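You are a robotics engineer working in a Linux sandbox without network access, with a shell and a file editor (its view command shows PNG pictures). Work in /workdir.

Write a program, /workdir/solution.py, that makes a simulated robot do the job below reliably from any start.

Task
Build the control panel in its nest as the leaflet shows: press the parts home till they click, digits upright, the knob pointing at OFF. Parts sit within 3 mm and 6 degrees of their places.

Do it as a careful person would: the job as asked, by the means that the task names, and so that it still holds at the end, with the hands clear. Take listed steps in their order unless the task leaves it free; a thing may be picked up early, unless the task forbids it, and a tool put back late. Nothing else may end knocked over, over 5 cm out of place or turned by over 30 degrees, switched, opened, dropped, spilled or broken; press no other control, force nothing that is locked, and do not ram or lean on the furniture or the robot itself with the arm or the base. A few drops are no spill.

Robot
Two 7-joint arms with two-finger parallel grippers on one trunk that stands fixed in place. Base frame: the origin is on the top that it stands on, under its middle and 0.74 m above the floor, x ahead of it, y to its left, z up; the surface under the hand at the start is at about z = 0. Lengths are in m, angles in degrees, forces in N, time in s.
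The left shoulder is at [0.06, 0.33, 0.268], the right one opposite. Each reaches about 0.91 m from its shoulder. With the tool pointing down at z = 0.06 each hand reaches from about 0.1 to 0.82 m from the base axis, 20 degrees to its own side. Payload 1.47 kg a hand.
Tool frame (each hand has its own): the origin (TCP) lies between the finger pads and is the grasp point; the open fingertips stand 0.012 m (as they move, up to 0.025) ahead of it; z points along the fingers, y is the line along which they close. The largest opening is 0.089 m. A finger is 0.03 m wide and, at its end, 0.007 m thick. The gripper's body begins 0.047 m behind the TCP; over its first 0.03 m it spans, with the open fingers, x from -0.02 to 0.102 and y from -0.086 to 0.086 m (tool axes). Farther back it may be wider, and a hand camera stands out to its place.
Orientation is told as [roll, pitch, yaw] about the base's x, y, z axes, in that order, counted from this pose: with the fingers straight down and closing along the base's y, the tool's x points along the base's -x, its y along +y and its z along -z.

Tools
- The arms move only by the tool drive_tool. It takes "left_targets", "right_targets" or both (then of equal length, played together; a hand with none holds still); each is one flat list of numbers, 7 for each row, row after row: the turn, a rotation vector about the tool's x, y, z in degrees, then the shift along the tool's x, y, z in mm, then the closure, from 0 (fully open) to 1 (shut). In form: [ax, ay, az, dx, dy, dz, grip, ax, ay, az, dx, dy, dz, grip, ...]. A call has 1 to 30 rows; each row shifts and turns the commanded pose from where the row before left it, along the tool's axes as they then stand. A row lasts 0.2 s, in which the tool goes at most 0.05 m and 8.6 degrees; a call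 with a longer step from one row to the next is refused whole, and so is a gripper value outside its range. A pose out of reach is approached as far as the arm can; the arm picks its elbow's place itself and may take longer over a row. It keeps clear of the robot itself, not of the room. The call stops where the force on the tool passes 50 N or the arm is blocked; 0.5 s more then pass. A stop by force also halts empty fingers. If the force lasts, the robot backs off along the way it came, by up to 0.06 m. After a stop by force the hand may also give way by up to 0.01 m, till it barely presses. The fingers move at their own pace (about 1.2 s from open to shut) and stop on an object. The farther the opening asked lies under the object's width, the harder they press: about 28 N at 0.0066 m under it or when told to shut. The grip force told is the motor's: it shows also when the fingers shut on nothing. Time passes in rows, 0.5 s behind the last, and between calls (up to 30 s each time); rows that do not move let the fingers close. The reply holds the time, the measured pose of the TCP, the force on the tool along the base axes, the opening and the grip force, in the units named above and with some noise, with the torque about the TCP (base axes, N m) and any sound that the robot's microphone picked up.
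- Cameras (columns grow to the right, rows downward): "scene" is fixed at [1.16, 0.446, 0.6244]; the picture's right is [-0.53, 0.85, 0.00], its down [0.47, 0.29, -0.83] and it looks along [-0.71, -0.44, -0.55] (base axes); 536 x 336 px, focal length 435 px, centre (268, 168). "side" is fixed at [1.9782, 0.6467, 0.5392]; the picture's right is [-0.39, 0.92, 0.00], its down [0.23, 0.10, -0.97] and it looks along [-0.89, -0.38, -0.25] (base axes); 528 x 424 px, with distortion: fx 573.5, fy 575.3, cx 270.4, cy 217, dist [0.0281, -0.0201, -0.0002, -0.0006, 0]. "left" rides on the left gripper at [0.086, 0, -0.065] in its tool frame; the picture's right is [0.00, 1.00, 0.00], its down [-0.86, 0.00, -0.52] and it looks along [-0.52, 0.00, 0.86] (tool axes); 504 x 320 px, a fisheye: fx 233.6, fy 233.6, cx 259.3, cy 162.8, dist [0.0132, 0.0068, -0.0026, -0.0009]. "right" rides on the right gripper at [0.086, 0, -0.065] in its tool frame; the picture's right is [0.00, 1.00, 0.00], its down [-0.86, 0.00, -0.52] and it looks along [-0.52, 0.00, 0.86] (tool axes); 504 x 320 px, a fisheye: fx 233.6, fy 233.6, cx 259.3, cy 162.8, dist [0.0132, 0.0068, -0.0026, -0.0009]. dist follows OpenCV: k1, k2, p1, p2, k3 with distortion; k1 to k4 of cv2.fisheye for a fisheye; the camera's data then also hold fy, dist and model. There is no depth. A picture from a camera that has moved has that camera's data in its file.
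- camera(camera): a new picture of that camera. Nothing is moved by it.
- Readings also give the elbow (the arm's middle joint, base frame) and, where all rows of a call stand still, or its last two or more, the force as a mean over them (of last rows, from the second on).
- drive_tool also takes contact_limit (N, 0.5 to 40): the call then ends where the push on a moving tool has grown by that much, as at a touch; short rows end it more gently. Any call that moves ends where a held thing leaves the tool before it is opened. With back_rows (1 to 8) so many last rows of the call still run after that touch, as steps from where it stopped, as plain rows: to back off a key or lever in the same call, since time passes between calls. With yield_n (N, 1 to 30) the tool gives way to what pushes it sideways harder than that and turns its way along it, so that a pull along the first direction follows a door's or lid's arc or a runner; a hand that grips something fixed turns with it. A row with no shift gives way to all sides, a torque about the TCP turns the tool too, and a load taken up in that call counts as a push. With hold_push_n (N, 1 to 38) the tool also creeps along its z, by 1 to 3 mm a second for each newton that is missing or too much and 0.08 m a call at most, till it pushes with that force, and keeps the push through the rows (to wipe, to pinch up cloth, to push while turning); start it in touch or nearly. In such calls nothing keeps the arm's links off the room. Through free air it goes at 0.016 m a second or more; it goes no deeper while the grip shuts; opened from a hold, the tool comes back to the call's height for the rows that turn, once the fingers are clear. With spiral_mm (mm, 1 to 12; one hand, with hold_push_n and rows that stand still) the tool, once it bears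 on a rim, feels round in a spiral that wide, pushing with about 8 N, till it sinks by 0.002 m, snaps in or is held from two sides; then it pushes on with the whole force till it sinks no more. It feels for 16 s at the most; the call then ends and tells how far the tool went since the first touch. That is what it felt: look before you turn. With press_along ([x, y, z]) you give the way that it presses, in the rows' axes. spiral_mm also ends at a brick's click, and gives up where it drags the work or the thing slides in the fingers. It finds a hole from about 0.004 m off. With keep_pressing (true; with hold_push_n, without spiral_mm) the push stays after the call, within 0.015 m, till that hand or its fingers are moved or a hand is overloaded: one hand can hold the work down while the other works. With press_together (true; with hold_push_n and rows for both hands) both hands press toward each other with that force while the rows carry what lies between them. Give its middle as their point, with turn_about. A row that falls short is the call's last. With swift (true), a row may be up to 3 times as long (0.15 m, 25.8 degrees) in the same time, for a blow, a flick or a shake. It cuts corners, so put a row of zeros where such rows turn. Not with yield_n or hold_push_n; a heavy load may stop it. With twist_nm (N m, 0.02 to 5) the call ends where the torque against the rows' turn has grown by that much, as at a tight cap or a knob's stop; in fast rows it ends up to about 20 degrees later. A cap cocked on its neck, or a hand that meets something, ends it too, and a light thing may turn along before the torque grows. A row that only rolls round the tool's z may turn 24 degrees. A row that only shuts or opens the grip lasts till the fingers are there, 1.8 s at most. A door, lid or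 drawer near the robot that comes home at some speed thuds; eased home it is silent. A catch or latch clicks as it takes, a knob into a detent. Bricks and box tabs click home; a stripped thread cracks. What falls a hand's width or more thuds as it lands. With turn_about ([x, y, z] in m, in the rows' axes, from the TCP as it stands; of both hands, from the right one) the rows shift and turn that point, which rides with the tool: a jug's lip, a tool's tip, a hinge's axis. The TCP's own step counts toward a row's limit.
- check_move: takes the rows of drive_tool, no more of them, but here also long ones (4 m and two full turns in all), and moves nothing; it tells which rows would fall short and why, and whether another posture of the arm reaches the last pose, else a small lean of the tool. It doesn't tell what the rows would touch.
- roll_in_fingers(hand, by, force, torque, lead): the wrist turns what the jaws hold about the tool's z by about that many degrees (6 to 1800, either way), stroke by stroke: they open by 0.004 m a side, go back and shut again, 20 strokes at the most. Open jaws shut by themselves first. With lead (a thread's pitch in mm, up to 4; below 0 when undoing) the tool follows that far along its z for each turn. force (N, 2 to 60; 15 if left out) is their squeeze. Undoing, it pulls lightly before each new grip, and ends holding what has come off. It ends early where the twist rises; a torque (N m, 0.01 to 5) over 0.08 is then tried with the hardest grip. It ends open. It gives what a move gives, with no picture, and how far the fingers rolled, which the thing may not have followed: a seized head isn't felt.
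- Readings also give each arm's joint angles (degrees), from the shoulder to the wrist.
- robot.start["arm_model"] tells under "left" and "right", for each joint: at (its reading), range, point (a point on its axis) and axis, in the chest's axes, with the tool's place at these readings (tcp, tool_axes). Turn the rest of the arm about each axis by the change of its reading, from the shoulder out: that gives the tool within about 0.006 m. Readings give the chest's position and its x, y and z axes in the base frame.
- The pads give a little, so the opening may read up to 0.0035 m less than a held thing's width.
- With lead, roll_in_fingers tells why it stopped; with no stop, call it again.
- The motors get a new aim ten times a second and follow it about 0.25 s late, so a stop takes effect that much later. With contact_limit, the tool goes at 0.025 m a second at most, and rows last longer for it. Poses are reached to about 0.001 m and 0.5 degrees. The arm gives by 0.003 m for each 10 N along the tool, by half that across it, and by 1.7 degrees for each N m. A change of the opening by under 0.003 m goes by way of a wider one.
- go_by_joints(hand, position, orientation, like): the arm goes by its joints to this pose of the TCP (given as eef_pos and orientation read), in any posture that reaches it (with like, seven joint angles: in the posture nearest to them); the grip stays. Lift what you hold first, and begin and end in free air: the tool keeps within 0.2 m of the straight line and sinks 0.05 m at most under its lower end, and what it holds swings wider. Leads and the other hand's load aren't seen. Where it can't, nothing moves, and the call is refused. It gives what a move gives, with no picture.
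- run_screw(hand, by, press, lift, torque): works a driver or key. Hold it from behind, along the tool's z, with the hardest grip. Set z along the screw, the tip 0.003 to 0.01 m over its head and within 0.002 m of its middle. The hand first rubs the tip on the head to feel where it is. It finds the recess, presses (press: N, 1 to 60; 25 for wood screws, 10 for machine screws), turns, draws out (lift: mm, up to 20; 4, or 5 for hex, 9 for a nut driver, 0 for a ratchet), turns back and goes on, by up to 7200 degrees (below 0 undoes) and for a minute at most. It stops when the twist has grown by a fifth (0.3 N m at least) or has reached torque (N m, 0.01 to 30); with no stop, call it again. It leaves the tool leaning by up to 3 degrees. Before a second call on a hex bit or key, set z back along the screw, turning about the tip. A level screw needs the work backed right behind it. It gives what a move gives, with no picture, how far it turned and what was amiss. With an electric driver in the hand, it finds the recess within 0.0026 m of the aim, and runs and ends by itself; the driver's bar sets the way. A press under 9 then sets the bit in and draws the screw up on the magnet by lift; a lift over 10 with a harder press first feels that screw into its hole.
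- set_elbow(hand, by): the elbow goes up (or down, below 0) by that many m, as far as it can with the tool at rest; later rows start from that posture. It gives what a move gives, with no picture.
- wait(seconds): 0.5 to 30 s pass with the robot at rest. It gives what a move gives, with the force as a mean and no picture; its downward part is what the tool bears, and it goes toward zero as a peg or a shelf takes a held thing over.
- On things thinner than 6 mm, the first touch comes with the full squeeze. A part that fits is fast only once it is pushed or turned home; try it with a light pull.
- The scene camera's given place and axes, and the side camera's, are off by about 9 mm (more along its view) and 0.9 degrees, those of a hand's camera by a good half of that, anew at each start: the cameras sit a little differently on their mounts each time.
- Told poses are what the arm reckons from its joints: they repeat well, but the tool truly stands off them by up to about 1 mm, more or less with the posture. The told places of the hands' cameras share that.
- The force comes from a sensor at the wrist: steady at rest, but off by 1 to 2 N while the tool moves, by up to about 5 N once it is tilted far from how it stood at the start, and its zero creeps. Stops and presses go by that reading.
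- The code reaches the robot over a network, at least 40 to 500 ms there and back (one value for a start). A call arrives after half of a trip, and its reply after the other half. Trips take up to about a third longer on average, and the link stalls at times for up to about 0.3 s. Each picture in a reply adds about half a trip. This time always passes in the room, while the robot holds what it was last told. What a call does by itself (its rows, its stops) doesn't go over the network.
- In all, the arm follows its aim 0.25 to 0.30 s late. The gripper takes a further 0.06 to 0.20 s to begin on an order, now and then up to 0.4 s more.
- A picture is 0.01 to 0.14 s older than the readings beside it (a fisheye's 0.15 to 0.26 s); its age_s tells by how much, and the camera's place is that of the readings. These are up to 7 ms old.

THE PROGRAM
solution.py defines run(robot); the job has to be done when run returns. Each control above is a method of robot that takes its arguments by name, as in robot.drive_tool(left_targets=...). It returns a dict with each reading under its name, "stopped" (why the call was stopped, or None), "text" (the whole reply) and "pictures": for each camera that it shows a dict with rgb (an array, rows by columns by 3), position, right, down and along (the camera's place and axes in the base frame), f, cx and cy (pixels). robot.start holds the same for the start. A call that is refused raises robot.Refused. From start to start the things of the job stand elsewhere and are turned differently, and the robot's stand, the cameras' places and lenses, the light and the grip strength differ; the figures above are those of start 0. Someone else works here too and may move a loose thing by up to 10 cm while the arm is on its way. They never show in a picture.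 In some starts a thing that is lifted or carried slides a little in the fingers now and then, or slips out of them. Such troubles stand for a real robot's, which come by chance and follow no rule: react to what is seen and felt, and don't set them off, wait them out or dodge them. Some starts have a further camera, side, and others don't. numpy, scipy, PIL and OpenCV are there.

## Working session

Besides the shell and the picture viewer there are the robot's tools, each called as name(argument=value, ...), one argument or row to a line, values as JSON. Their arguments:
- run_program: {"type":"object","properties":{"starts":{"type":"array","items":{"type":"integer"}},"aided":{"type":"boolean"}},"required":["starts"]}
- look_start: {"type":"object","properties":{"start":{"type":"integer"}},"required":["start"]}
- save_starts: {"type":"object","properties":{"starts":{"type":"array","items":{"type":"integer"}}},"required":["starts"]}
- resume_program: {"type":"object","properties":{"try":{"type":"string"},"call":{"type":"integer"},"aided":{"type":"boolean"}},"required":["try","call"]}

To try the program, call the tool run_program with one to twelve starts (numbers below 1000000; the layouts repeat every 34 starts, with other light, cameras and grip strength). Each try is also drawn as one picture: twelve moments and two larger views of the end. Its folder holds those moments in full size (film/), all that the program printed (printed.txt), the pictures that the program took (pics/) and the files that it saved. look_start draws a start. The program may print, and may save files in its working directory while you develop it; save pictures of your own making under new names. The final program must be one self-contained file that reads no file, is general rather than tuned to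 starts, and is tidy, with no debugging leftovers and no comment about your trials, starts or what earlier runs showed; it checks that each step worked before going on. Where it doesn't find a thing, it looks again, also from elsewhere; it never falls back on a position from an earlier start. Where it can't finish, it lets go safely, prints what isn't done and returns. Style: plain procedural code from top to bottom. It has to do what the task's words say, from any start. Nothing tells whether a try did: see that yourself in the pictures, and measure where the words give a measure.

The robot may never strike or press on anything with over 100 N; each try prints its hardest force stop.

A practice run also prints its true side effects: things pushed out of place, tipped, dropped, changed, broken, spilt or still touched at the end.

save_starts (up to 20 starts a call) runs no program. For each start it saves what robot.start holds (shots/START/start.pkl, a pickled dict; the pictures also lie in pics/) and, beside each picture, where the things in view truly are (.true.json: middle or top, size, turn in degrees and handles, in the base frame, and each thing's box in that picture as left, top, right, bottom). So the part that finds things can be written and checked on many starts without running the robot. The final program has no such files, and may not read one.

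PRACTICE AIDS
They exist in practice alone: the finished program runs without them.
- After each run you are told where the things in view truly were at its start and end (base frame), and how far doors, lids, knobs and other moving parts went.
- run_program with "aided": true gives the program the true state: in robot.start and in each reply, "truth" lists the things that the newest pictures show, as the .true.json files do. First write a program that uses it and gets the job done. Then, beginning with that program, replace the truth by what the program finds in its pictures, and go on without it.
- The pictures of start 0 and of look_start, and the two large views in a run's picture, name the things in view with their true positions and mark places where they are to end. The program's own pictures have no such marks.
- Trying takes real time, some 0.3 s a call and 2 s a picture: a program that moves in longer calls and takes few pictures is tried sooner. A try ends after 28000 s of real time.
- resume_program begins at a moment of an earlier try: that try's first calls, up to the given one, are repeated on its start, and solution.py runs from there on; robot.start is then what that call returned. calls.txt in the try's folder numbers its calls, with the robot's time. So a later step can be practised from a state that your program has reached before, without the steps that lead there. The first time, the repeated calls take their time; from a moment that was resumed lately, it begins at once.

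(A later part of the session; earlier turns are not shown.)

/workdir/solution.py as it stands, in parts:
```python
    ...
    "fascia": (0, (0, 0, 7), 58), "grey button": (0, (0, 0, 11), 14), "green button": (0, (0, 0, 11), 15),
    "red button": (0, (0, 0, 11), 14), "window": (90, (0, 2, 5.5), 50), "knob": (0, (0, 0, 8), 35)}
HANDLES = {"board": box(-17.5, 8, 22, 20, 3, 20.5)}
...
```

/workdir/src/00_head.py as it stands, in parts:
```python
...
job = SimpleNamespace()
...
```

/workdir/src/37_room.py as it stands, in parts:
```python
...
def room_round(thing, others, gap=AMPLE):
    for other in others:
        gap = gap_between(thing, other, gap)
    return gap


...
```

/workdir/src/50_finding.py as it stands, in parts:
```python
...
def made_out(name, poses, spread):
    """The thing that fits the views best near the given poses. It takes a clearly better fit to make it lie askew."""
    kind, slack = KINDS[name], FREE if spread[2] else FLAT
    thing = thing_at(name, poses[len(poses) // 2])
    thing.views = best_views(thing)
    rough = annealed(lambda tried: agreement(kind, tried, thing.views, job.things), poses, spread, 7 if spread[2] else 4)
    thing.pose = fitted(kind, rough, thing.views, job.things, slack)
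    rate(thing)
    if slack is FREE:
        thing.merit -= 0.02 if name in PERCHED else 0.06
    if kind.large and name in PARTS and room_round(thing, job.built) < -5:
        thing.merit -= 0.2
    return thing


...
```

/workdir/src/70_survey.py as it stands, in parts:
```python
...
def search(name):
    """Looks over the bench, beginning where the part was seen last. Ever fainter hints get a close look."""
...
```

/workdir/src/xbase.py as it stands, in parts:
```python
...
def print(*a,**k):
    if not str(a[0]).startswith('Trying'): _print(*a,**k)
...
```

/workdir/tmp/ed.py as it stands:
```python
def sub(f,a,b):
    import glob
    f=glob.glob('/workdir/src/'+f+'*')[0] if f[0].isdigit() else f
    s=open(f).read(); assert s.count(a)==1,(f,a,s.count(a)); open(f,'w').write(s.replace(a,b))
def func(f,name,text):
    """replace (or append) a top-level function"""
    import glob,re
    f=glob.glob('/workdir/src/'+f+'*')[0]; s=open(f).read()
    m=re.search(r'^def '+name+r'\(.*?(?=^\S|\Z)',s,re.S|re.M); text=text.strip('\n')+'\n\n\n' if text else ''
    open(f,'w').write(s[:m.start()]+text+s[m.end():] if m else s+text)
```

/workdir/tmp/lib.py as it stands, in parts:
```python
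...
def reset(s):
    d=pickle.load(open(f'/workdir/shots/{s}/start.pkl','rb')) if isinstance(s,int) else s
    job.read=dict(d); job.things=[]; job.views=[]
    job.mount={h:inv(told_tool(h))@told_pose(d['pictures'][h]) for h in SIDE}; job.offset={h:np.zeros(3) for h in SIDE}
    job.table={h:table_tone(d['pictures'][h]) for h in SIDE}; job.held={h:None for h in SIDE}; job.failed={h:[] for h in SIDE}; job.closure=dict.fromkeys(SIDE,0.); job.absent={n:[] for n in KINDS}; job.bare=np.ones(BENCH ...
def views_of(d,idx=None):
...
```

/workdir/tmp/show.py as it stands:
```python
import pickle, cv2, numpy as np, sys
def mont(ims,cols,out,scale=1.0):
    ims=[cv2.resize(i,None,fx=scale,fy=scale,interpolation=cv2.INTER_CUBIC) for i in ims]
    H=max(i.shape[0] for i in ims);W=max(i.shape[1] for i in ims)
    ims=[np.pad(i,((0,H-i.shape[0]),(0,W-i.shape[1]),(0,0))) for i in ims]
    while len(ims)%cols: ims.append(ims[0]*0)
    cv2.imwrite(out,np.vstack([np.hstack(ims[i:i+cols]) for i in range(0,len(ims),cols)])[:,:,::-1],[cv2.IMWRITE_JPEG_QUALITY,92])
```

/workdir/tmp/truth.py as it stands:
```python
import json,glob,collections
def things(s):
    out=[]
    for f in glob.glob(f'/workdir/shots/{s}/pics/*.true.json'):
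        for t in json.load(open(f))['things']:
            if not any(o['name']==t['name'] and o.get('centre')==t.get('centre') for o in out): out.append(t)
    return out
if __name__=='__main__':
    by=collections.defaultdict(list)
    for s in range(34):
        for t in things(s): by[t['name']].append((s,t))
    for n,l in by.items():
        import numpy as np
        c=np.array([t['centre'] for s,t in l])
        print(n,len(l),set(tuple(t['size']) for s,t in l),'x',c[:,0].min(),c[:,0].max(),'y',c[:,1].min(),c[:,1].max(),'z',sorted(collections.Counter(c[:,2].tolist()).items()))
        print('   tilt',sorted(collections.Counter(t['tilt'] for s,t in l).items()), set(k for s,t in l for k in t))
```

```bash
cd /workdir; cat > tmp/e.py <<'E'
from ed import *
sub('50','''room_round(thing, job.built) < -5''','''room_round(thing, job.built) < -4''')
E
PYTHONPATH=tmp python tmp/e.py; cat src/10_geometry.py src/30_arms.py src/35_gripper.py src/40_vision.py
```

```text
# ------------------------------------------------------------------ geometry

UP = np.array([0.0, 0.0, 1.0])


def pose_of(position=(0.0, 0.0, 0.0), rotation=np.eye(3)):
    pose = np.zeros(np.shape(position)[:-1] + (4, 4))
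    pose[..., :3, :3], pose[..., :3, 3], pose[..., 3, 3] = rotation[..., :3, :3], position, 1
    return pose


def turn(axes, degrees):
    return pose_of(rotation=Rotation.from_euler(axes, degrees, degrees=True).as_matrix())


def shift(x=0.0, y=0.0, z=0.0):
    return pose_of((x, y, z))


def carry(pose, points):
    """Points of a pose's own frame, in the frame that the pose is given in."""
    return np.asarray(points) @ pose[:3, :3].T + pose[:3, 3]


def local(pose, points):
    return (np.asarray(points) - pose[:3, 3]) @ pose[:3, :3]


def nudged(pose, step):
    """The pose shifted by step[:3] and turned on the spot by the rotation vector step[3:]."""
    return pose_of(pose[..., :3, 3] + step[..., :3], Rotation.from_rotvec(step[..., 3:]).as_matrix() @ pose[..., :3, :3])


def difference(a, b):
    """The step that takes pose a to pose b."""
    return np.r_[b[:3, 3] - a[:3, 3], Rotation.from_matrix(b[:3, :3] @ a[:3, :3].T).as_rotvec()]


def yaw_of(pose):
    return np.degrees(np.arctan2(pose[1, 0], pose[0, 0]))


def tilt_of(pose):
    return np.degrees(np.arccos(np.clip(pose[2, 2], -1, 1)))


def is_tipped(pose):
    return tilt_of(pose) > 40


def unit(vectors):
    return vectors / (norm(vectors, axis=-1, keepdims=True) + 1e-12)


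def box(x, y, length, width, bottom, top):
    """A solid is (is it round, centre, half sizes), upright in its thing's frame."""
    return False, np.array([x, y, (bottom + top) / 2]), np.array([length, width, top - bottom]) / 2


def drum(x, y, diameter, bottom, top):
    return (True,) + box(x, y, diameter, diameter, bottom, top)[1:]


def gap_to(solids, points):
    """Signed distance from each point to the nearest of the solids."""
    is_round, centre, half = (np.array(values).T[..., None] for values in zip(*solids))
    x, y, z = np.abs(points.reshape(-1, 3).T[:, None] - centre)
    over = np.array([np.where(is_round, np.sqrt(x * x + y * y), x), np.where(is_round, 0, y), z]) - half
    return (np.sqrt((np.maximum(over, 0) ** 2).sum(0)) + np.minimum(over.max(0), 0)).min(0).reshape(points.shape[:-1])


def normals_at(solids, points):
    return unit(gap_to(solids, points[:, None] + 1e-3 * np.eye(3)) - gap_to(solids, points)[:, None])


def free_share(solids, eye, points, grow):
    """What share of the way from the eye to each point lies before the solids, grown by so much."""
    ray = points - eye + 1e-7
    share = np.ones(ray.shape[:-1])
    for is_round, centre, half in solids:
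        start, half, enter, leave = eye - centre, half + grow, 0, share
        if is_round:
            square = ray[..., 0] ** 2 + ray[..., 1] ** 2
            along = ray[..., 0] * start[..., 0] + ray[..., 1] * start[..., 1]
            root = np.sqrt(np.maximum(along ** 2 - square * ((start[..., :2] ** 2).sum(-1) - half[0] ** 2), 0))
            enter, leave = np.maximum((-along - root) / square, 0), np.minimum((-along + root) / square, share)
        for axis in range(2 * is_round, 3):
            middle, span = -start[..., axis] / ray[..., axis], half[axis] / np.abs(ray[..., axis])
            enter, leave = np.maximum(enter, middle - span), np.minimum(leave, middle + span)
        share = np.where(enter < leave, enter, share)
    return share


def hidden_by(solids, eye, points, grow):
    return free_share(solids, eye, points, grow) < 1


def edges_of(solids, spacing):
    """Points along the solids' edges, and the edges' directions there. A flat solid is one outline."""
    points, directions = [], []
    for is_round, centre, half in solids:
        levels = (-half[2], half[2]) if half[2] else (0.0,)
        if is_round:
            angle = np.linspace(0, 2 * np.pi, max(8, int(2 * np.pi * half[0] / spacing)), endpoint=False)
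            for z in levels:
                points.append(centre + np.c_[half[0] * np.cos(angle), half[0] * np.sin(angle), 0 * angle + z])
                directions.append(np.c_[-np.sin(angle), np.cos(angle), 0 * angle])
            continue
        for axis in range(3 if half[2] > 2 else 2):
            count = max(3, int(2 * half[axis] / spacing))
            spans = [(-half[0], half[0]), (-half[1], half[1]), levels]
            spans[axis] = np.linspace(-half[axis], half[axis], 2 * count + 1)[1::2]
            points.append(centre + np.array(list(product(*spans))))
            directions.append(np.tile(np.eye(3)[axis], (len(points[-1]), 1)))
    return np.vstack(points), np.vstack(directions)


def flanks_of(solids, eye):
    """Points on the two lines where each round solid's wall turns away from the eye."""
    points = [np.zeros((0, 3))]
    for is_round, centre, half in solids:
        away = eye[:2] - centre[:2]
        if is_round and half[2] > 2 and norm(away) > 2 * half[0]:
            heights = np.linspace(-half[2], half[2], int(1.3 * half[2]) + 2)[1:-1]
            for side in (-1, 1):
                angle = np.arctan2(away[1], away[0]) + side * np.arccos(half[0] / norm(away))
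                points.append([centre + (half[0] * np.cos(angle), half[0] * np.sin(angle), z) for z in heights])
    return np.vstack(points)


def skin_of(solids, middle, size):
    """Points strewn over the surface of solids that fill a box of this middle and size, and the normals there."""
    points = middle + size * dice.uniform(-0.5, 0.5, (4000, 3))
    points = points[gap_to(solids, points) < 0][:300 if size[0] > 100 else 120]
    outward = normals_at(solids, points)
    return points - gap_to(solids, points)[:, None] * outward, outward


# ------------------------------------------------------------------ the arms

SIDE = {"left": 1, "right": -1}
OTHER = {"left": "right", "right": "left"}
SHOULDER = {hand: np.array([60.0, 330.0 * side, 267.9]) for hand, side in SIDE.items()}
SIGNS = {hand: np.array([-side, 1] * 3 + [-side]) for hand, side in SIDE.items()}
LINKS = np.array([(0, 0, 0), (0, 0, 0), (0, 0, 293), (52.5, 0, 0), (-77.5, 0, 342.5), (0, 0, 0), (-76, 0, 97)])
FLANGE = shift(z=149.8) @ turn("z", 180)
JOINT_RANGE = np.array([(-175, -116, -175, -3, -175, -95, -175), (175, 118, 175, 181, 175, 178, 175)])
DOWN = turn("y", 180)
WIDEST = 88.8
CAMERA = shift(86.3, 0, -65) @ turn("zy", (90, -31.15))


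def link_poses(hand, joints):
    """For each row of joint angles the poses of the seven links and, last, of the tool."""
    angles = np.radians(np.atleast_2d(joints) * SIGNS[hand])
    pose, poses = pose_of(SHOULDER[hand]), []
    for index, link in enumerate(LINKS):
        a, b = (2, 0) if index % 2 else (0, 1)
        step = np.tile(pose_of(link), (len(angles), 1, 1))
        step[:, a, a] = step[:, b, b] = np.cos(angles[:, index])
        step[:, b, a] = np.sin(angles[:, index])
        step[:, a, b] = -step[:, b, a]
        pose = pose @ step
        poses.append(pose)
    return np.stack(poses + [pose @ FLANGE], 1)


def in_range(joints, margin):
    return np.all((joints > JOINT_RANGE[0] + margin) & (joints < JOINT_RANGE[1] - margin), -1)


def awkwardness(joints):
    """Least with the elbow straight above the line from shoulder to wrist and no joint near its end."""
    return ((joints[..., 2] / 60) ** 2 + (joints[..., 4] / 90) ** 2 + np.maximum(joints[..., 3] - 160, 0) / 8
            + np.maximum(np.abs(joints[..., 6]) - 150, 0) / 10 + np.maximum(45 - joints[..., 3], 0) / 15)


def postures(hand, tool):
    """Joint angles that put the tool at this pose, the easiest first. The wrist's place round the tool is free."""
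    swing = np.radians([0] + [side * angle for angle in (5, 12, 20, 30, 45, 60, 80, 100) for side in (1, -1)])[:, None]
    z7 = tool[:3, 2]
    behind = tool[:3, 3] - (FLANGE[2, 3] + LINKS[6, 2]) * z7 - SHOULDER[hand]
    inward = unit(np.cross((-behind[1], behind[0], 0), z7))
    x6 = np.cos(swing) * inward + np.sin(swing) * np.cross(z7, inward)
    y6 = np.cross(z7, x6)
    wrist = behind - LINKS[6, 0] * x6
    upper, fore = LINKS[2, 2] + 1j * LINKS[3, 0], LINKS[4, 2] + 1j * LINKS[4, 0]
    bend = ((wrist ** 2).sum(1) - abs(upper) ** 2 - abs(fore) ** 2) / (2 * abs(upper * fore))
    q4 = np.arccos(np.clip(bend, -1, 1)) + np.angle(upper / fore)
    lean = np.angle(fore + upper * np.exp(-1j * q4))[:, None]
    line = unit(wrist)
    along = (y6 * line).sum(1, keepdims=True)
    across = unit(y6 - along * line)
    share = -along / np.tan(lean) / np.sqrt(1 - along ** 2 + 1e-12)
    aside = share * across + np.sqrt(np.maximum(1 - share ** 2, 0)) * np.cross(line, across)
    z4, x4 = np.cos(lean) * line + np.sin(lean) * aside, np.sin(lean) * line - np.cos(lean) * aside
    y4 = np.cross(z4, x4)
    z3 = np.cos(q4)[:, None] * z4 - np.sin(q4)[:, None] * x4
    x3 = np.cross(y4, z3)
    q3 = np.arctan(-y4[:, 2] / (x3[:, 2] + 1e-9))
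    y2 = np.sin(q3)[:, None] * x3 + np.cos(q3)[:, None] * y4
    q1 = np.arctan2(-y2[:, 0], y2[:, 1])
    q2 = np.arctan2(z3[:, 0] * np.cos(q1) + z3[:, 1] * np.sin(q1), z3[:, 2])
    q5 = np.arctan2(-(y6 * x4).sum(1), (y6 * y4).sum(1))
    q6 = np.arctan2(np.cross(y6, z4) @ z7, z4 @ z7)
    q7 = np.arctan2(-y6 @ tool[:3, 0], -x6 @ tool[:3, 0])
    joints = np.degrees(np.c_[q1, q2, q3, q4, q5, q6, q7]) * SIGNS[hand]
    joints = joints[(np.abs(bend) < 0.998) & (np.abs(share[:, 0]) < 1) & in_range(joints, 4)]
    return joints[np.argsort(awkwardness(joints))]


def finger_tip(opening):
    """How far the fingertips stand ahead of the TCP."""
    return np.sqrt(55 ** 2 - (35.5 - (WIDEST - opening) / 2) ** 2) - 30


@lru_cache
def gripper_kind(opening):
    """Fingers, links, body and camera in the tool's frame."""
    tip = finger_tip(opening)
    finger = [(30, 0, 7, 43, 0), (16, 7, 12, 43, 7), (20, 0, 22, 55, 38), (24, 0, 36, 72, 52)]
    return kind_of(360, dark=[box(0, side * (opening + inner + outer) / 2, width, outer - inner, tip - back, tip - front)
                              for width, inner, outer, back, front in finger for side in (-1, 1)]
                   + [box(0, 0, 44, 104, -110, -46), box(-9, 0, 100, 108, -150, -69), box(72, 0, 82, 36, -104, -51)])


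def gripper_at(tool, opening):
    return thing_at("gripper", tool, gripper_kind(round(opening)))


# ------------------------------------------------------------------ seeing with the hand cameras

def told_pose(picture):
    axes = np.array([picture["right"], picture["down"], picture["along"]]).T
    return pose_of(1000 * np.array(picture["position"]), Rotation.from_matrix(axes).as_matrix())


def tones_of(rgb):
    red, green, blue = np.log(cv2.GaussianBlur(np.float32(rgb), None, 0.7) + 12).transpose(2, 0, 1)
    return np.dstack([green, red - green, blue - green])


def likeness(tones, mean, spread):
    return np.exp(-0.5 * (((tones - np.float32(mean)) / np.float32(spread)) ** 2).sum(-1, keepdims=True))


def table_tone(picture):
    """The commonest tone near beige."""
    tones, table = tones_of(picture["rgb"]), (5.1, 0.08, -0.2)
    for spread in (0.06, 0.04, 0.03, 0.02, 0.02, 0.02):
        weight = likeness(tones, table, (0.3, spread, spread))
        table = (weight * tones).sum((0, 1)) / weight.sum()
    return table


def colours_of(rgb, table):
    """For each pixel the chances of the colours, judged against the table round about."""
    tones = tones_of(rgb)
    small = tones[2::4, 2::4]
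    weight = likeness(small, table, (0.3, 0.025, 0.025))
    near = (cv2.GaussianBlur(weight * small, None, 5) + 0.02 * table) / (cv2.GaussianBlur(weight, None, 5) + 0.02)[..., None]
    tones -= cv2.resize(near, tones.shape[1::-1])
    tones[..., 0] = np.clip(tones[..., 0], -1.2, 0.4)
    odds = np.dstack([likeness(tones, mean, spread) for mean, spread in COLOURS.values()])
    return odds / (odds.sum(-1, keepdims=True) + np.float32(1e-4))


def view_of(hand, picture, tool, opening):
    """A picture with its colours and its field of edge directions (doubled angles, as complex numbers)."""
    rgb = np.float32(picture["rgb"])
    soft = cv2.GaussianBlur(np.sqrt(rgb + 10), None, 0.8)
    slope = cv2.Sobel(soft, -1, 1, 0) + 1j * cv2.Sobel(soft, -1, 0, 1)
    power = (np.abs(slope) ** 2).sum(-1)
    return SimpleNamespace(hand=hand, lens=picture, tool=tool, opening=opening, rgb=rgb, tones=tones_of(rgb),
                           field=np.complex64((slope ** 2).sum(-1) / (power + 3 + 4 * np.median(power))),
                           colours=colours_of(rgb, job.table[hand]))


def eye_of(view):
    return pose_of(job.offset[view.hand]) @ view.tool @ job.mount[view.hand]


def fisheye(view, angle):
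    return np.polyval([*view.lens["dist"][::-1], 1], angle ** 2)


def project(view, points):
    seen = local(eye_of(view), points)
    aside = np.hypot(seen[..., :1], seen[..., 1:2]) + 1e-9
    angle = np.minimum(np.arctan2(aside, seen[..., 2:]), 1.4)
    return seen[..., :2] * (view.lens["f"] * angle * fisheye(view, angle) / aside) + (view.lens["cx"], view.lens["cy"])


def sample(image, pixels):
    values = cv2.remap(image, pixels.reshape(len(pixels), -1, 2).astype(np.float32), None, cv2.INTER_CUBIC)
    return values.reshape(pixels.shape[:-1] + image.shape[2:])


def in_sight(view, points, others=()):
    """Which points the view shows, hidden neither by the fingers nor by the other things."""
    x, y = np.moveaxis(project(view, points), -1, 0)
    seen = ((x > 5) & (y > 5) & (x < view.rgb.shape[1] - 6) & (y < view.rgb.shape[0] - 6)
            & (np.hypot(x - view.lens["cx"], y - view.lens["cy"]) < view.lens["f"]))
    eye, tool, low = eye_of(view)[:3, 3], pose_of(job.offset[view.hand]) @ view.tool, seen & (y > view.lens["cy"] - 15)
    seen[low] = ~hidden_by(gripper_at(tool, view.opening).kind.solids[:9], local(tool, eye), local(tool, points[low]), 1)
    centre = points.reshape(-1, 3).mean(0, keepdims=True)
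    reach = np.abs(points - centre).max() * 1.5
    for other in others:
        hull, start = [(False, other.kind.middle, other.kind.size / 2)], local(other.pose, eye)
        if hidden_by(hull, start, local(other.pose, centre), reach)[0]:
            near = seen.copy()
            near[seen] = hidden_by(hull, start, local(other.pose, points[seen]), 0)
            seen[near] = ~hidden_by(other.kind.solids * bool(near.any()), start, local(other.pose, points[near]), -0.1)
    return seen


def agreement(kind, poses, views, others):
    """For each of these poses of a thing, how well the views show its colours and its edges (0 to 1)."""
    edges, directions = (values[::1 + len(values) // 250] for values in kind.edges)
    probes, count = np.vstack([kind.skin, edges]), len(kind.skin)
    points = probes @ poses[:, :3, :3].transpose(0, 2, 1) + poses[:, None, :3, 3]
    ahead = points[:, count:] + 0.1 * directions @ poses[:, :3, :3].transpose(0, 2, 1)
    hits, tries = np.zeros((2, len(poses), len(probes)))
    for view in views:
        seen = in_sight(view, points, others)
        seen &= ~hidden_by(kind.solids, (inv(poses) @ eye_of(view))[:, None, :3, 3], probes, -0.15)
        pixels = project(view, points)
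        along = (project(view, ahead) - pixels[:, count:]) @ (1, 1j) + 1e-9
        x, y = np.moveaxis(np.rint(pixels * seen[..., None]).astype(int), -1, 0)
        hits += seen * np.c_[view.colours[y[:, :count], x[:, :count], kind.colours],
                             -(view.field[y[:, count:], x[:, count:]] * along.conj() / along).real]
        tries += seen
    upward = np.c_[np.maximum(poses[:, 2, :3] @ kind.outward.T, 0.2), np.ones((len(poses), len(edges)))]
    return np.mean([hit.mean(1) / (tried.mean(1) + 0.03)
                    for hit, tried in zip(np.hsplit(upward * hits, [count]), np.hsplit(upward * tries, [count]))], 0)


def patch_of(view, thing):
    """The eye, points on the floor round and behind a small thing, the tones seen toward them, and what stands there."""
    eye, index = eye_of(view), np.arange(900)
    across = (norm(thing.kind.size) / 2 + 5) * np.sqrt(index / 900)[:, None] * np.c_[np.cos(2.4 * index), np.sin(2.4 * index)]
    disc = middle_of(thing) + across @ eye[:3, :2].T
    rays = disc[in_sight(view, disc, job.things) | (index == 0)] - eye[:3, 3]
    points = eye[:3, 3] + rays * (lowest_of(thing) + 1 - eye[2, 3]) / rays[:, 2:]
    backdrops = [hit for other in job.things if (hit := ~in_sight(view, points, [other])).any()]
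    tones = sample(view.tones, project(view, points)) * (1, 3, 3)
    return eye, points, tones - tones.mean(0), np.float32(backdrops + [np.ones(len(points))]).T


def unexplained(terms, tones):
    """What is left of the tones' contrast after the best sum of the terms is taken away."""
    across = np.swapaxes(terms, -1, -2)
    pull = across @ tones
    return (tones ** 2).sum() - (pull * np.linalg.solve(across @ terms + np.eye(terms.shape[-1]), pull)).sum((-1, -2))


def resemblance(kind, poses, patches):
    """For each pose the share of the patches' contrast that a thing's outline, shading and marks account for."""
    total, into = np.zeros(len(poses)), inv(poses)
    for eye, points, tones, backdrops in patches:
        start, ends = (into @ eye)[:, None, :3, 3], points @ poses[:, :3, :3] + into[:, None, :3, 3]
        share = free_share(kind.solids, start, ends, 0)
        hits, terms = (start + share[..., None] * (ends - start))[share < 1], np.zeros(share.shape + (6,))
        marked = gap_to(kind.marks, hits) < 0.1 if kind.marks else 0 * hits[:, 0]
        terms[..., 0] = np.exp(-np.abs(gap_to(kind.solids, ends)) / 5)
        terms[share < 1] = np.c_[np.ones((len(hits), 2)) * (0, 1), normals_at(kind.solids, hits), marked]
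        plain, left = unexplained(backdrops, tones), unexplained(np.dstack([terms, backdrops * (share[..., None] == 1)]), tones)
        total += (plain - left) / (plain + 1)
    return total / max(len(patches), 1)


def edge_errors(view, kind, pose, others, reach):
    """Edge points in sight, their pixels per mm across the edge, how far off the picture's edge is, and a weight."""
    eye = local(pose, eye_of(view)[:3, 3])
    flanks = flanks_of(kind.solids, eye)
    points = np.vstack([kind.edges[0], flanks])
    directions = np.vstack([kind.edges[1], np.tile((0, 0, 1), (len(flanks), 1))])
    seen = in_sight(view, carry(pose, points), others) & ~hidden_by(kind.solids, eye, points, -0.15)
    points, directions = carry(pose, points[seen]), directions[seen] @ pose[:3, :3].T
    if not len(points):
        return points, points, np.zeros(0), np.zeros(0)
    pixels = project(view, points)
    rates = 10 * (project(view, points[:, None] + 0.1 * np.eye(3)) - pixels[:, None])
    along = unit(np.einsum("ni,nij->nj", directions, rates))
    normals, steps = along[:, ::-1] * (1, -1), np.arange(-reach - 1, reach + 1.1, 0.5)
    across = pixels[:, None] + normals[:, None] * steps[:, None]
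    profile = sum(sample(view.rgb, across + k * along[:, None]) for k in (-1, 0, 1)) / 3
    slope = norm(profile[:, 2:] - profile[:, :-2], axis=-1)
    before, here, after = slope[:, :-2], slope[:, 1:-1], slope[:, 2:]
    merit = ((here >= after) & (here > before) & (here > 4)) * np.sqrt(here) * np.exp(-1.4 * (steps[2:-2] / reach) ** 2)
    best = np.arange(len(points)), merit.argmax(1)
    error = steps[2:-2][best[1]] + np.clip(
        0.25 * (before - after)[best] / np.minimum((before + after - 2 * here)[best], -1e-6), -0.5, 0.5)
    weight = (merit[best] > 0) * np.minimum(here[best] / 25, 1) / (1 + (error / (0.3 * reach)) ** 2)
    return points, np.einsum("nij,nj->ni", rates, normals), error, weight


FLAT = (20, 20, 0.001, 0.001, 0.001, 30)
FREE = (20, 20, 20, 30, 30, 30)


def fitted(kind, pose, views, others=(), slack=FLAT, axes=np.eye(4), reaches=(3, 2, 1.5, 1.5)):
    """The pose that lays a thing's edges on those of the pictures.

    Slack tells how far the given pose may be off, along and round the given axes.
    """
    both = np.kron(np.eye(2), axes[:3, :3])
    stiffness = both @ np.diag(1 / np.r_[slack[:3], np.radians(slack[3:])] ** 2) @ both.T
    if not kind.period:
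        stiffness[3:, 3:] += 1e6 * np.outer(pose[:3, 2], pose[:3, 2])
    given = pose
    for reach in reaches:
        matrix, pull = stiffness.copy(), stiffness @ difference(pose, given)
        for view in views:
            points, rates, error, weight = edge_errors(view, kind, pose, others, reach)
            rows = np.c_[rates, np.cross(points - pose[:3, 3], rates)]
            matrix += rows.T @ (rows * weight[:, None])
            pull += rows.T @ (weight * error)
        pose = nudged(pose, np.linalg.solve(matrix, pull))
    return pose


def along_stroke(pose, view):
    """A pose of the knob, turned so that its y axis runs along the stroke that the view shows on its top."""
    strips = np.array(list(product(np.arange(-2, 2.1, 0.1), np.arange(5.5, 16, 0.5), [20]))).reshape(41, -1, 3)

    def contrast(tried):
        return sum(sign * sample(view.tones, project(view, carry(tried, strips + (x, 0, 0))))[..., 0].sum(1)
                   for x, sign in ((-2.2, 1), (-0.5, -1), (0.5, -1), (2.2, 1))).max()
    return max((pose @ turn("z", yaw) for yaw in np.arange(-25, 25.1, 0.5)), key=contrast)


def calibrate(views, things, reaches):
    """Fits the cameras' mounts, the arms' small offsets and the given things to all views at once."""
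    first = {"left": 0, "right": 9}
    stiffness = np.r_[np.tile([1.0] * 6 + [100] * 3, 2),
                      np.ravel([[1, 1, 1e9, 1e12, 1e12, 1] if thing.name == "nest" else [1] * 6 for thing in things])]
    for reach in reaches:
        matrix, pull = np.diag(stiffness), np.zeros(len(stiffness))
        for hand, at in first.items():
            pull[at + 6:at + 9] = -100 * job.offset[hand]
        for (index, thing), view in product(enumerate(things), views):
            others = [other for other in things if other is not thing]
            points, rates, error, weight = edge_errors(view, thing.kind, thing.pose, others, reach)
            eye, rows, at = eye_of(view), np.zeros((len(points), len(pull))), first[view.hand]
            rows[:, at:at + 9] = -np.c_[rates @ eye[:3, :3], np.cross(points - eye[:3, 3], rates) @ eye[:3, :3], rates]
            rows[:, 18 + 6 * index:24 + 6 * index] = np.c_[rates, np.cross(points - thing.pose[:3, 3], rates)]
            matrix += rows.T @ (rows * weight[:, None])
            pull += rows.T @ (weight * error)
        step = np.linalg.solve(matrix, pull)
        for hand, at in first.items():
            job.mount[hand] = job.mount[hand] @ nudged(np.eye(4), step[at:at + 6])
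            job.offset[hand] = job.offset[hand] + step[at + 6:at + 9]
        for thing, change in zip(things, step[18:].reshape(-1, 6)):
            thing.pose = nudged(thing.pose, change)
```

```bash
cd /workdir; for s in 103 105 106 109 119 169; do echo == $s; grep -B4 -A2 HITCH runs/043_start$s/log.txt | cut -c1-150; done
```

```text
== 103
288/47 RELAY [794. 15.3 0. ] yaw -131.2 tilt 0.0 0.69 2.21 606 
288/47 MOVE relay left [784.6 23.5 32.1] yaw 138.8 tilt 150.0 -> [490.8 90.2 32.1] yaw 30.0 tilt 150.0
300/48  hover [0.8 0.3 -0. -0. 0. 0.5] [0.76] 
305/48  grip [0.5 -0.7 -0.7 0.1 -0.1 -0.1] -7.6
307/48 HITCH the fingers did not close on the relay
320/50  hint 1 [831.2 -20.6 -0. ] yaw 49.6 tilt 0.0 3.21 False 
359/54 RELAY [830.8 -20.3 0. ] yaw 49.9 tilt 0.0 0.69 2.31 745 
== 105
526/87  seated [-1.3 0.2 -0. ] [0.59] heard: snap 
541/89 GREY BUTTON [286.2 111.1 -0. ] yaw 132.8 tilt 0.0 0.62 1.72 970 
549/90  hover [-0.2 -0.7 -0. 0. 0. 0. ] [0.51] 
554/90  grip [0.6 -0.2 0.4 -0.2 -0.3 -0. ] -8.1
556/90 HITCH the fingers did not close on the grey button
566/92  hint 1 [345.7 175.8 7. ] yaw 136.5 tilt 90.0 2.88 False 
579/96 GREY BUTTON [236.9 159.7 -0. ] yaw 73.3 tilt 0.0 0.44 1.52 1031 
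--
824/130  press False [-0.2 -0.2 0.3] [-4.7, 4.2, 11.3] 
825/130  press False [-0.2 -0.3 0.2] [-7.8, 7.6, 18.9] 
830/131  in hand [0.2 0.3 -0.1 -0. 0.2 0. ] [0.74] 
832/131  laid [0.3 -0.4 0.8 -0. -0. 0.3] [0.6, 0.3, 0.8]
834/131 HITCH the window won't go home
844/133 WINDOW [250.6 -60.8 0. ] yaw -172.4 tilt 0.0 0.74 2.04 1497 
848/134  hover [0.3 -0.1 0. 0. 0. 0.2] [0.79] 
== 106
472/72  seated [0.3 0.1 0. ] [0.72] 
480/74 FASCIA [388.1 300.8 0. ] yaw -149.8 tilt 0.0 0.93 0.93 783 
485/75  hover [-0.1 -0.7 0.3 -0.3 -0.1 -0.1] [0.89] 
490/75  grip [-0.1 0.2 -0. 0.4 -0.2 -0.1] 0.0
492/75 HITCH the fascia slipped out of the fingers
500/77  hint 1 [388.1 298.9 0. ] yaw -148.5 tilt 0.0 2.03 False 
514/81 FASCIA [388. 299.2 -0. ] yaw -148.5 tilt 0.0 0.93 0.93 839 
--
949/138  seated [-0.8 0.5 -0.1] [0.84] heard: snap 
963/140 KNOB [149.8 -206.5 -0. ] yaw -16.1 tilt 0.0 0.62 1.66 1553 
963/140 MOVE knob left [159.9 -206.7 30.4] yaw -1.1 tilt 165.0 -> [391.2 154.8 30.4] yaw -45.0 tilt 165.0
969/141  hover [0.9 -0.3 0. -0. 0. 0.6] [0.31] 
969/141 HITCH the knob is no longer where it was
985/143 KNOB [149.9 -206.1 -0. ] yaw -15.7 tilt 0.0 0.59 1.64 1605 
985/143 MOVE knob left [161.6 -209.4 31.6] yaw -15.7 tilt 150.0 -> [394.5 168.1 31.6] yaw 30.0 tilt 150.0
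== 109
118/22  seated [0.7 -0.7 -0. ] [0.65] 
125/24 BOARD [640. -173.1 11.9] yaw -168.0 tilt 0.6 0.75 0.73 266 
130/25  hover [-0.1 0. 0. -0.6 -0.1 0. ] [0.66] 
135/25  grip [-0.3 -0.1 -0.8 0.3 0.1 -0.1] 0.1
137/25 HITCH the board slipped out of the fingers
143/27  hint 1 [650.9 -219.8 6.4] yaw -168.2 tilt 13.1 1.8 False 
157/31 BOARD [650.7 -219.3 6.5] yaw -168.1 tilt 16.3 0.74 0.72 323 
--
493/82  seated [0.7 -0.3 0. ] [0.6] heard: snap 
501/84 GREY BUTTON [267.9 177.5 0. ] yaw -14.7 tilt 0.0 0.59 1.67 862 
509/85  hover [-0.1 1. -0. -0. -0. 0. ] [0.48] 
514/85  grip [-0.7 0.7 -0.4 -0.1 0. 0.3] 0.1
517/85 HITCH the right arm was stopped or lost its load
527/87  hint 1 [294.2 214.6 -0. ] yaw -120.4 tilt 0.0 2.58 False 
546/93 GREY BUTTON [294.6 230.4 7. ] yaw -3.2 tilt 90.0 0.48 1.67 930 
== 119
260/44  laid [-0.3 -1.1 0.8 0.1 0.3 0.2] [0.7, -1.1, 0.6]
270/46 RELAY [385.2 161.6 -0. ] yaw -90.0 tilt 0.0 0.73 2.34 465 
274/47  hover [-0.5 -0.1 -0. 0. 0. 0.4] [0.74] 
279/47  grip [0.2 -0.1 0. -0.1 -0.1 0. ] -7.5
281/47 HITCH the fingers did not close on the relay
288/49  hint 1 [477.9 170.1 -0. ] yaw 89.6 tilt 0.0 3.36 False 
303/53 RELAY [443.2 119.5 0. ] yaw 91.3 tilt 0.0 0.69 2.26 510 
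== 169
330/53 RING [837.1 13.4 -0. ] yaw -79.4 tilt 0.0 0.91 2.47 541 
330/53 MOVE ring left [825.9 17.3 34. ] yaw -19.4 tilt 150.0 -> [396.1 139.8 34. ] yaw 60.0 tilt 150.0
343/54  hover [0.5 -0.3 -0. -0. -0. 0. ] [0.86] 
348/54  grip [-0.1 -0.1 0.4 0.4 -0. 0.1] -0.2
350/54 HITCH the ring slipped out of the fingers
356/56  hint 1 [835.9 35.3 -0. ] yaw 108.8 tilt 0.0 3.06 False 
369/60 RING [835.8 35.3 -0. ] yaw -105.0 tilt 0.0 0.91 2.31 600 
--
420/67  seated [1.1 -1.1 0. ] [0.79] 
431/69 FASCIA [209.1 -187.7 5.7] yaw -13.6 tilt 12.1 0.91 0.89 699 
443/70  hover [0.2 0.2 0.3 0.3 -0.2 -0.3] [0.89] 
448/70  grip [0.7 -0.1 0. 0.4 0.1 0.1] 0.0
454/70 HITCH the left arm was stopped or lost its load
460/72  hint 1 [457.1 36.4 33.9] yaw -129.1 tilt 14.9 1.79 False 
475/76 FASCIA [457. 36.3 33.9] yaw -129.1 tilt 15.3 0.93 0.91 786 
--
761/115 GREY BUTTON [375.8 97.5 7. ] yaw -149.3 tilt 90.0 0.5 1.62 1233 
761/115 MOVE grey button right [360.2 123.8 26.8] yaw -59.3 tilt 120.0 -> [416.1 143.1 30.6] yaw -30.0 tilt 150.0
773/116  hover [-0. 0.4 -0. -0. -0. -0.1] [0.51] 
777/116  grip [-0.6 0.3 0.1 0. 0.4 0.4] 0.0
787/117 HITCH the grey button slipped out of the fingers
798/119  hint 1 [370.2 126.2 -0. ] yaw 2.0 tilt 0.0 2.68 False 
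818/125 GREY BUTTON [368.7 125.7 18. ] yaw 118.5 tilt 180.0 0.48 1.6 1316 
818/125 MOVE grey button right [364.8 132.7 28. ] yaw 118.5 tilt 180.0 -> [428.6 123. 26.9] yaw -0.0 tilt 120.0
827/126  hover [0.2 0.4 -0. -0. -0. -0. ] [0.48] 
832/126  grip [-0.4 0.4 0. -0.1 0.3 0.2] -9.0
834/126 HITCH the fingers did not close on the grey button
844/128  hint 1 [296.8 172.7 0. ] yaw -63.7 tilt 0.0 2.49 False 
872/134 GREY BUTTON [296.3 175.6 18. ] yaw 100.9 tilt 180.0 0.42 1.62 1403 
```

```bash
cd /workdir; awk -F/ '$1>=785&&$1<=870' runs/043_start105/log.txt | cut -c1-170; awk '($1>=808&&$1<=826)||($1>=855&&$1<=866)' runs/043_start105/trace.txt | cut -c1-200; grep -c "snap" runs/043*/trace.txt; for d in runs/043*; do grep -o "heard[^]]*" $d/trace.txt | tr -d "'" | sort | uniq -c | tr '\n' ' '; echo; done
```

```text
790/127 WINDOW [249.8 -59.8 0. ] yaw -172.2 tilt 0.0 0.74 1.94 1399 
799/128  hover [-0.2 0.9 -0. -0. -0. 0.4] [0.77] 
804/128  grip [-0. 0.4 -0.8 -0.1 -0.1 0. ] 0.2
809/129  in hand [-0.3 -0.1 -0.3 0. -0.3 -0.2] [0.88] 
813/129  base [0.6 -0.8 0.1] touch [-0.1 -0.6 0.4] [-0.3, 1.2, 1.0] 
814/129  press False [0.2 -0.8 0.1] [-4.5, 6.1, 12.0] 
815/129  press False [0.2 -0.8 0. ] [-7.6, 7.8, 19.4] 
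819/130  in hand [0.1 0. -0.2 0. -0. -0. ] [0.88] 
823/130  base [0.2 -0. 0.1] touch [-0.4 -0.1 0.6] [-0.3, 1.0, 0.8] 
824/130  press False [-0.2 -0.2 0.3] [-4.7, 4.2, 11.3] 
825/130  press False [-0.2 -0.3 0.2] [-7.8, 7.6, 18.9] 
830/131  in hand [0.2 0.3 -0.1 -0. 0.2 0. ] [0.74] 
832/131  laid [0.3 -0.4 0.8 -0. -0. 0.3] [0.6, 0.3, 0.8]
834/131 HITCH the window won't go home
844/133 WINDOW [250.6 -60.8 0. ] yaw -172.4 tilt 0.0 0.74 2.04 1497 
848/134  hover [0.3 -0.1 0. 0. 0. 0.2] [0.79] 
851/134  grip [-0.1 -0.5 0.3 0.1 0.2 0.1] 0.2
855/135  in hand [0.1 0.1 -0.4 0. -0.8 -0.2] [0.84] 
859/135  base [0. -0. 0.1] touch [-0.1 -0.3 0.1] [0.2, 0.2, 0.2] heard: snap
863/136  seated [0.2 -0.2 -0.3] [0.68] heard: snap 
869/138 KNOB [353. -248.2 -0. ] yaw -150.8 tilt 0.0 0.61 1.85 1542 
810 drive l {} [430.2 -63.  101.7] [0.2, 0.3, -90.0] w 50.2 F [0.0, 0.4, 0.0] [ 47  22  -1 110   0  48 137]  
811 drive l {} [430.  -64.2 100.9] [-0.2, 0.4, -90.0] w 50.2 F [0.3, 0.5, 0.4] [ 47  22   0 110   0  49 137]  
812 drive l {'contact_limit': 5} [429.7 -64.5  71.9] [-0.2, 0.5, -90.5] w 50.2 F [-0.4, 1.1, 1.3] [ 47  25   0 111   0  45 136] stopped in row 11 (left hand): the force on the tool changed by as much 
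813 drive l {'contact_limit': 5} [429.8 -64.6  71.8] [0.0, 0.3, -90.5] w 50.2 F [-0.3, 1.2, 1.0] [ 47  25   0 111   0  44 136] stopped in row 2 (left hand): the force on the tool changed by as much as
814 drive l {'hold_push_n': 12} [430.1 -64.8  71.5] [0.1, 0.2, -90.5] w 50.2 F [-4.5, 6.1, 12.0] [ 47  25   0 111   0  44 136]  
815 drive l {'hold_push_n': 20} [430.1 -64.8  71.4] [0.1, 0.1, -90.5] w 50.2 F [-7.6, 7.8, 19.4] [ 47  25   0 111   0  44 136]  
816 drive l {} [430.1 -64.7 126. ] [0.1, 0.8, -90.5] w 50.2 F [0.4, 0.5, -0.3] [ 48  20  -1 108   0  52 137]  
817 go_by l {} [429.3 -63.  137.7] [0.0, 0.0, -90.1] w 50.2 F [0.4, 0.4, -0.3] [ 47  19  -1 108   0  53 136]  
820 drive l {} [429.8 -64.2 101.4] [0.1, 0.6, -90.6] w 50.2 F [0.3, 0.6, -0.1] [ 48  22  -1 110   0  48 136]  
821 drive l {} [430. -64. 101.] [-0.1, 0.1, -90.1] w 50.2 F [0.1, 0.4, -0.1] [ 47  22  -1 110   0  48 136]  
822 drive l {'contact_limit': 5} [429.7 -64.3  71.8] [0.1, 0.6, -90.1] w 50.2 F [-0.4, 1.1, 1.4] [ 48  25  -1 111   0  44 137] stopped in row 11 (left hand): the force on the tool changed by as much a
823 drive l {'contact_limit': 5} [429.8 -64.3  71.8] [0.1, 0.6, -90.1] w 50.2 F [-0.3, 1.0, 0.8] [ 48  25  -1 111   0  44 137] stopped in row 2 (left hand): the force on the tool changed by as much as
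824 drive l {'hold_push_n': 12} [430.  -64.4  71.5] [0.1, 0.2, -90.2] w 50.2 F [-4.7, 4.2, 11.3] [ 48  25  -1 111   0  44 137]  
825 drive l {'hold_push_n': 20} [430.  -64.5  71.4] [0.1, 0.3, -90.2] w 50.2 F [-7.8, 7.6, 18.9] [ 48  25  -1 111   0  44 137]  
826 drive l {} [430.5 -64.1 126.1] [-0.4, 0.3, -90.2] w 50.2 F [0.5, 0.4, -0.1] [ 47  20  -1 108   0  52 136]  
856 drive r {} [430.2 -65.3 102.1] [-0.3, 0.7, -90.0] w 50.2 F [0.1, -0.4, -0.8] [ 41   8  -6 130   2  42 -56]  
857 drive r {} [429.7 -65.7 103.2] [-0.2, 0.9, -90.2] w 50.2 F [0.5, 0.1, -0.7] [ 41   7  -6 131   2  42 -56]  
858 drive r {} [428.9 -65.4 101.8] [-0.2, 0.9, -90.2] w 50.2 F [0.3, -0.2, -0.8] [ 41   8  -6 131   2  41 -56]  
859 drive r {'contact_limit': 5} [429.2 -65.9  72.4] [-0.2, 0.7, -90.2] w 50.2 F [0.2, 0.2, 0.2] [ 41  11  -5 132   3  37 -57] stopped in row 11 (right hand): the force on the tool changed by as much 
860 drive r {} [429.2 -65.9  72.3] [-0.2, 0.7, -90.2] w 66.0 F [0.3, 0.0, -0.6] [ 41  11  -5 132   3  37 -57]  
861 drive r {} [428.8 -66.3 137.1] [-0.2, 0.7, -90.2] w 66.0 F [0.3, -0.2, -0.6] [ 40   4  -5 129   1  47 -56]  
864 go_by r {} [ 367.  -300.2   86. ] [0.0, 23.1, -74.5] w 66.0 F [0.2, -0.4, -0.8] [  16  -10  -23  154   24   47 -130]  
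runs/043_start103/trace.txt:14
runs/043_start105/trace.txt:14
runs/043_start106/trace.txt:14
runs/043_start108/trace.txt:14
runs/043_start109/trace.txt:14
runs/043_start114/trace.txt:0
runs/043_start119/trace.txt:14
runs/043_start151/trace.txt:14
runs/043_start169/trace.txt:14
     14 heard: snap 
     14 heard: snap 
     14 heard: snap 
     14 heard: snap 
     14 heard: snap 

     14 heard: snap 
     14 heard: snap 
     14 heard: snap 
```

```bash
cd /workdir; cat > tmp/t13.py <<'E'
import glob,re,collections
S=collections.defaultdict(list)
for d in sorted(glob.glob('runs/0[34][0-3]_*')):
    try: L=open(d+'/log.txt').read().split('\n')
    except: continue
    name=None
    for i,l in enumerate(L):
        if m:=re.match(r'\d+/\d+ ([A-Z ]+) \[',l): name=m[1].lower()
        if m:=re.search(r' grip \[\S+ \S+ (\S+)',l): g=float(m[1])
        if m:=re.search(r' in hand \[\S+ \S+ (\S+)',l): h=float(m[1])
        if m:=re.search(r'touch \[\S+ \S+ (\S+?) ?\]',l):
            n=0
            while 'press' in L[i+1+n]: n+=1
            ok='snap' in L[i+n] or 'seated' in L[i+n+1]
            S[name].append((d[5:].replace('_start',':'),g,h,float(m[1]),n,ok))
for k,v in S.items():
    print(k,len(v),'direct',sum(x[4]==0 for x in v),'1 press',sum(x[4]==1 for x in v),'2 ok',sum(x[4]==2 and x[5] for x in v),'fail',[x[:4] for x in v if not x[5]])
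print(sorted((x[1],x[3],x[4]) for x in S['window']))
E
python tmp/t13.py
```

```text
housing 47 direct 0 1 press 33 2 ok 2 fail [('041:112', -0.1, 0.2, 5.2), ('041:118', -0.4, 0.2, 13.3), ('041:118', -0.4, 0.2, 11.1), ('041:118', -0.4, -0.4, 13.1), ('041:118', -0.4, 0.1, 11.6), ('041:118', -0.6, -0.6, 12.9), ('043:114', -0.5, 0.1, 15.1), ('043:114', -0.5, -0.1, 14.6), ('043:114', 0.9, 0.1, 11.5), ('043:114', 0.9, 0.1, 10.5), ('043:114', 0.3, 0.1, 17.3), ('043:114', 0.3, 0.1, 14.2)]
board 35 direct 0 1 press 35 2 ok 0 fail []
buzzer 34 direct 34 1 press 0 2 ok 0 fail []
relay 68 direct 67 1 press 1 2 ok 0 fail []
display 34 direct 34 1 press 0 2 ok 0 fail []
ring 34 direct 0 1 press 33 2 ok 1 fail []
fascia 33 direct 22 1 press 11 2 ok 0 fail []
grey button 168 direct 1 1 press 163 2 ok 0 fail [('040:68', 0.7, 0.0, -0.0), ('040:68', 0.7, -0.0, 0.1), ('040:68', 0.9, -0.0, -0.1), ('040:68', 0.9, -0.0, -0.4)]
green button 32 direct 0 1 press 32 2 ok 0 fail []
red button 32 direct 0 1 press 32 2 ok 0 fail []
window 34 direct 28 1 press 4 2 ok 0 fail [('043:105', -0.8, -0.3, 0.4), ('043:105', -0.8, -0.2, 0.6)]
knob 32 direct 30 1 press 2 2 ok 0 fail []
[(-0.8, 0.4, 2), (-0.8, 0.6, 2), (-0.7, 0.0, 0), (-0.6, -0.2, 0), (-0.6, -0.2, 0), (-0.6, -0.0, 0), (-0.4, 0.0, 0), (-0.3, -0.2, 0), (-0.3, -0.1, 0), (-0.3, 1.2, 0), (-0.1, -0.2, 0), (-0.1, -0.1, 0), (-0.1, 0.0, 0), (-0.1, 0.3, 0), (-0.1, 2.8, 0), (-0.0, -0.1, 0), (-0.0, 1.1, 1), (0.1, -0.4, 0), (0.1, -0.1, 0), (0.1, -0.0, 0), (0.1, 0.8, 0), (0.2, -0.2, 0), (0.3, -0.3, 0), (0.3, 0.1, 0), (0.3, 0.1, 0), (0.3, 0.1, 0), (0.3, 2.2, 1), (0.4, -0.2, 0), (0.4, 0.1, 0), (0.4, 4.9, 1), (0.5, 0.7, 0), (0.6, -0.2, 0), (0.6, 2.8, 1), (1.2, 0.9, 0)]
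```

```bash
cd /workdir; cat > tmp/e.py <<'E'
from ed import *
sub('75','''(0, 2, 5.5)''','''(0, 2, 6.2)''')
E
PYTHONPATH=tmp python tmp/e.py; sed -i 's/job.built=\[\]; job.vanished/job.built=[]; job.fallen=[]; job.vanished/' tmp/lib.py; python tmp/final.py; python -c "import solution"; grep -n "LOG\|pp(\|dd(\|err(" solution.py; sed -n '/^def find_missing/,/^def begin/p' solution.py; cp -r src old/src_044
```

```text
unused run
1637 lines; longest 131 ; over 120: 29 80377 chars
blank runs 0 False
def find_missing(name, in_vain):
    """Looks for the part that is needed, and for any large or fallen one, since that may lie in the way."""
    sought, job.fallen = [*job.fallen, *PERCHED, name], []
    for each in dict.fromkeys(sought):
        if missing(each) and in_vain.count(each) < (3 if each == name and not loose([name]) else 1):
            search(each)
            in_vain += [each] * (missing(each) > 0)
    if not loose([name]):
        raise Hitch(f"no {name} is to be seen")


def fit(name, seat):
    """Does one step of the leaflet. Where the part can't go straight in, it or a neighbour is first laid elsewhere."""
    neighbours, sought_in_vain = [], []
    for attempt in range(24):
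        if attempt % 8 == 0:
            job.failed = {hand: [] for hand in SIDE}
        try:
            find_missing(name, sought_in_vain)
            goal = thing_at(name, seat_pose(seat))
            part = max(loose([name]), key=lambda part: room_round(part, all_but(part)) - tilt_of(part.pose) + dice.uniform(0, 5))
            blockers, neighbours = neighbours or in_the_way(part, goal), []
            part = examine(dice.choice(blockers) if blockers else part)
            if not blockers and (plan := plan_to_fit(part, goal.pose)):
                transfer(part, *plan, seat)
                return
            if not (plan := plan_to_move(part)):
                neighbours = [other for other in loose(PARTS) if other is not part and gap_between(part, other, 45) < 45]
                raise Hitch(f"the hands can't get at the {part.name}")
            transfer(part, *plan)
        except (Hitch, job.robot.Refused) as hitch:
            print(f"Trying again: {hitch}.")
    raise Hitch(f"the {name} could not be put in")


def begin(robot):
```

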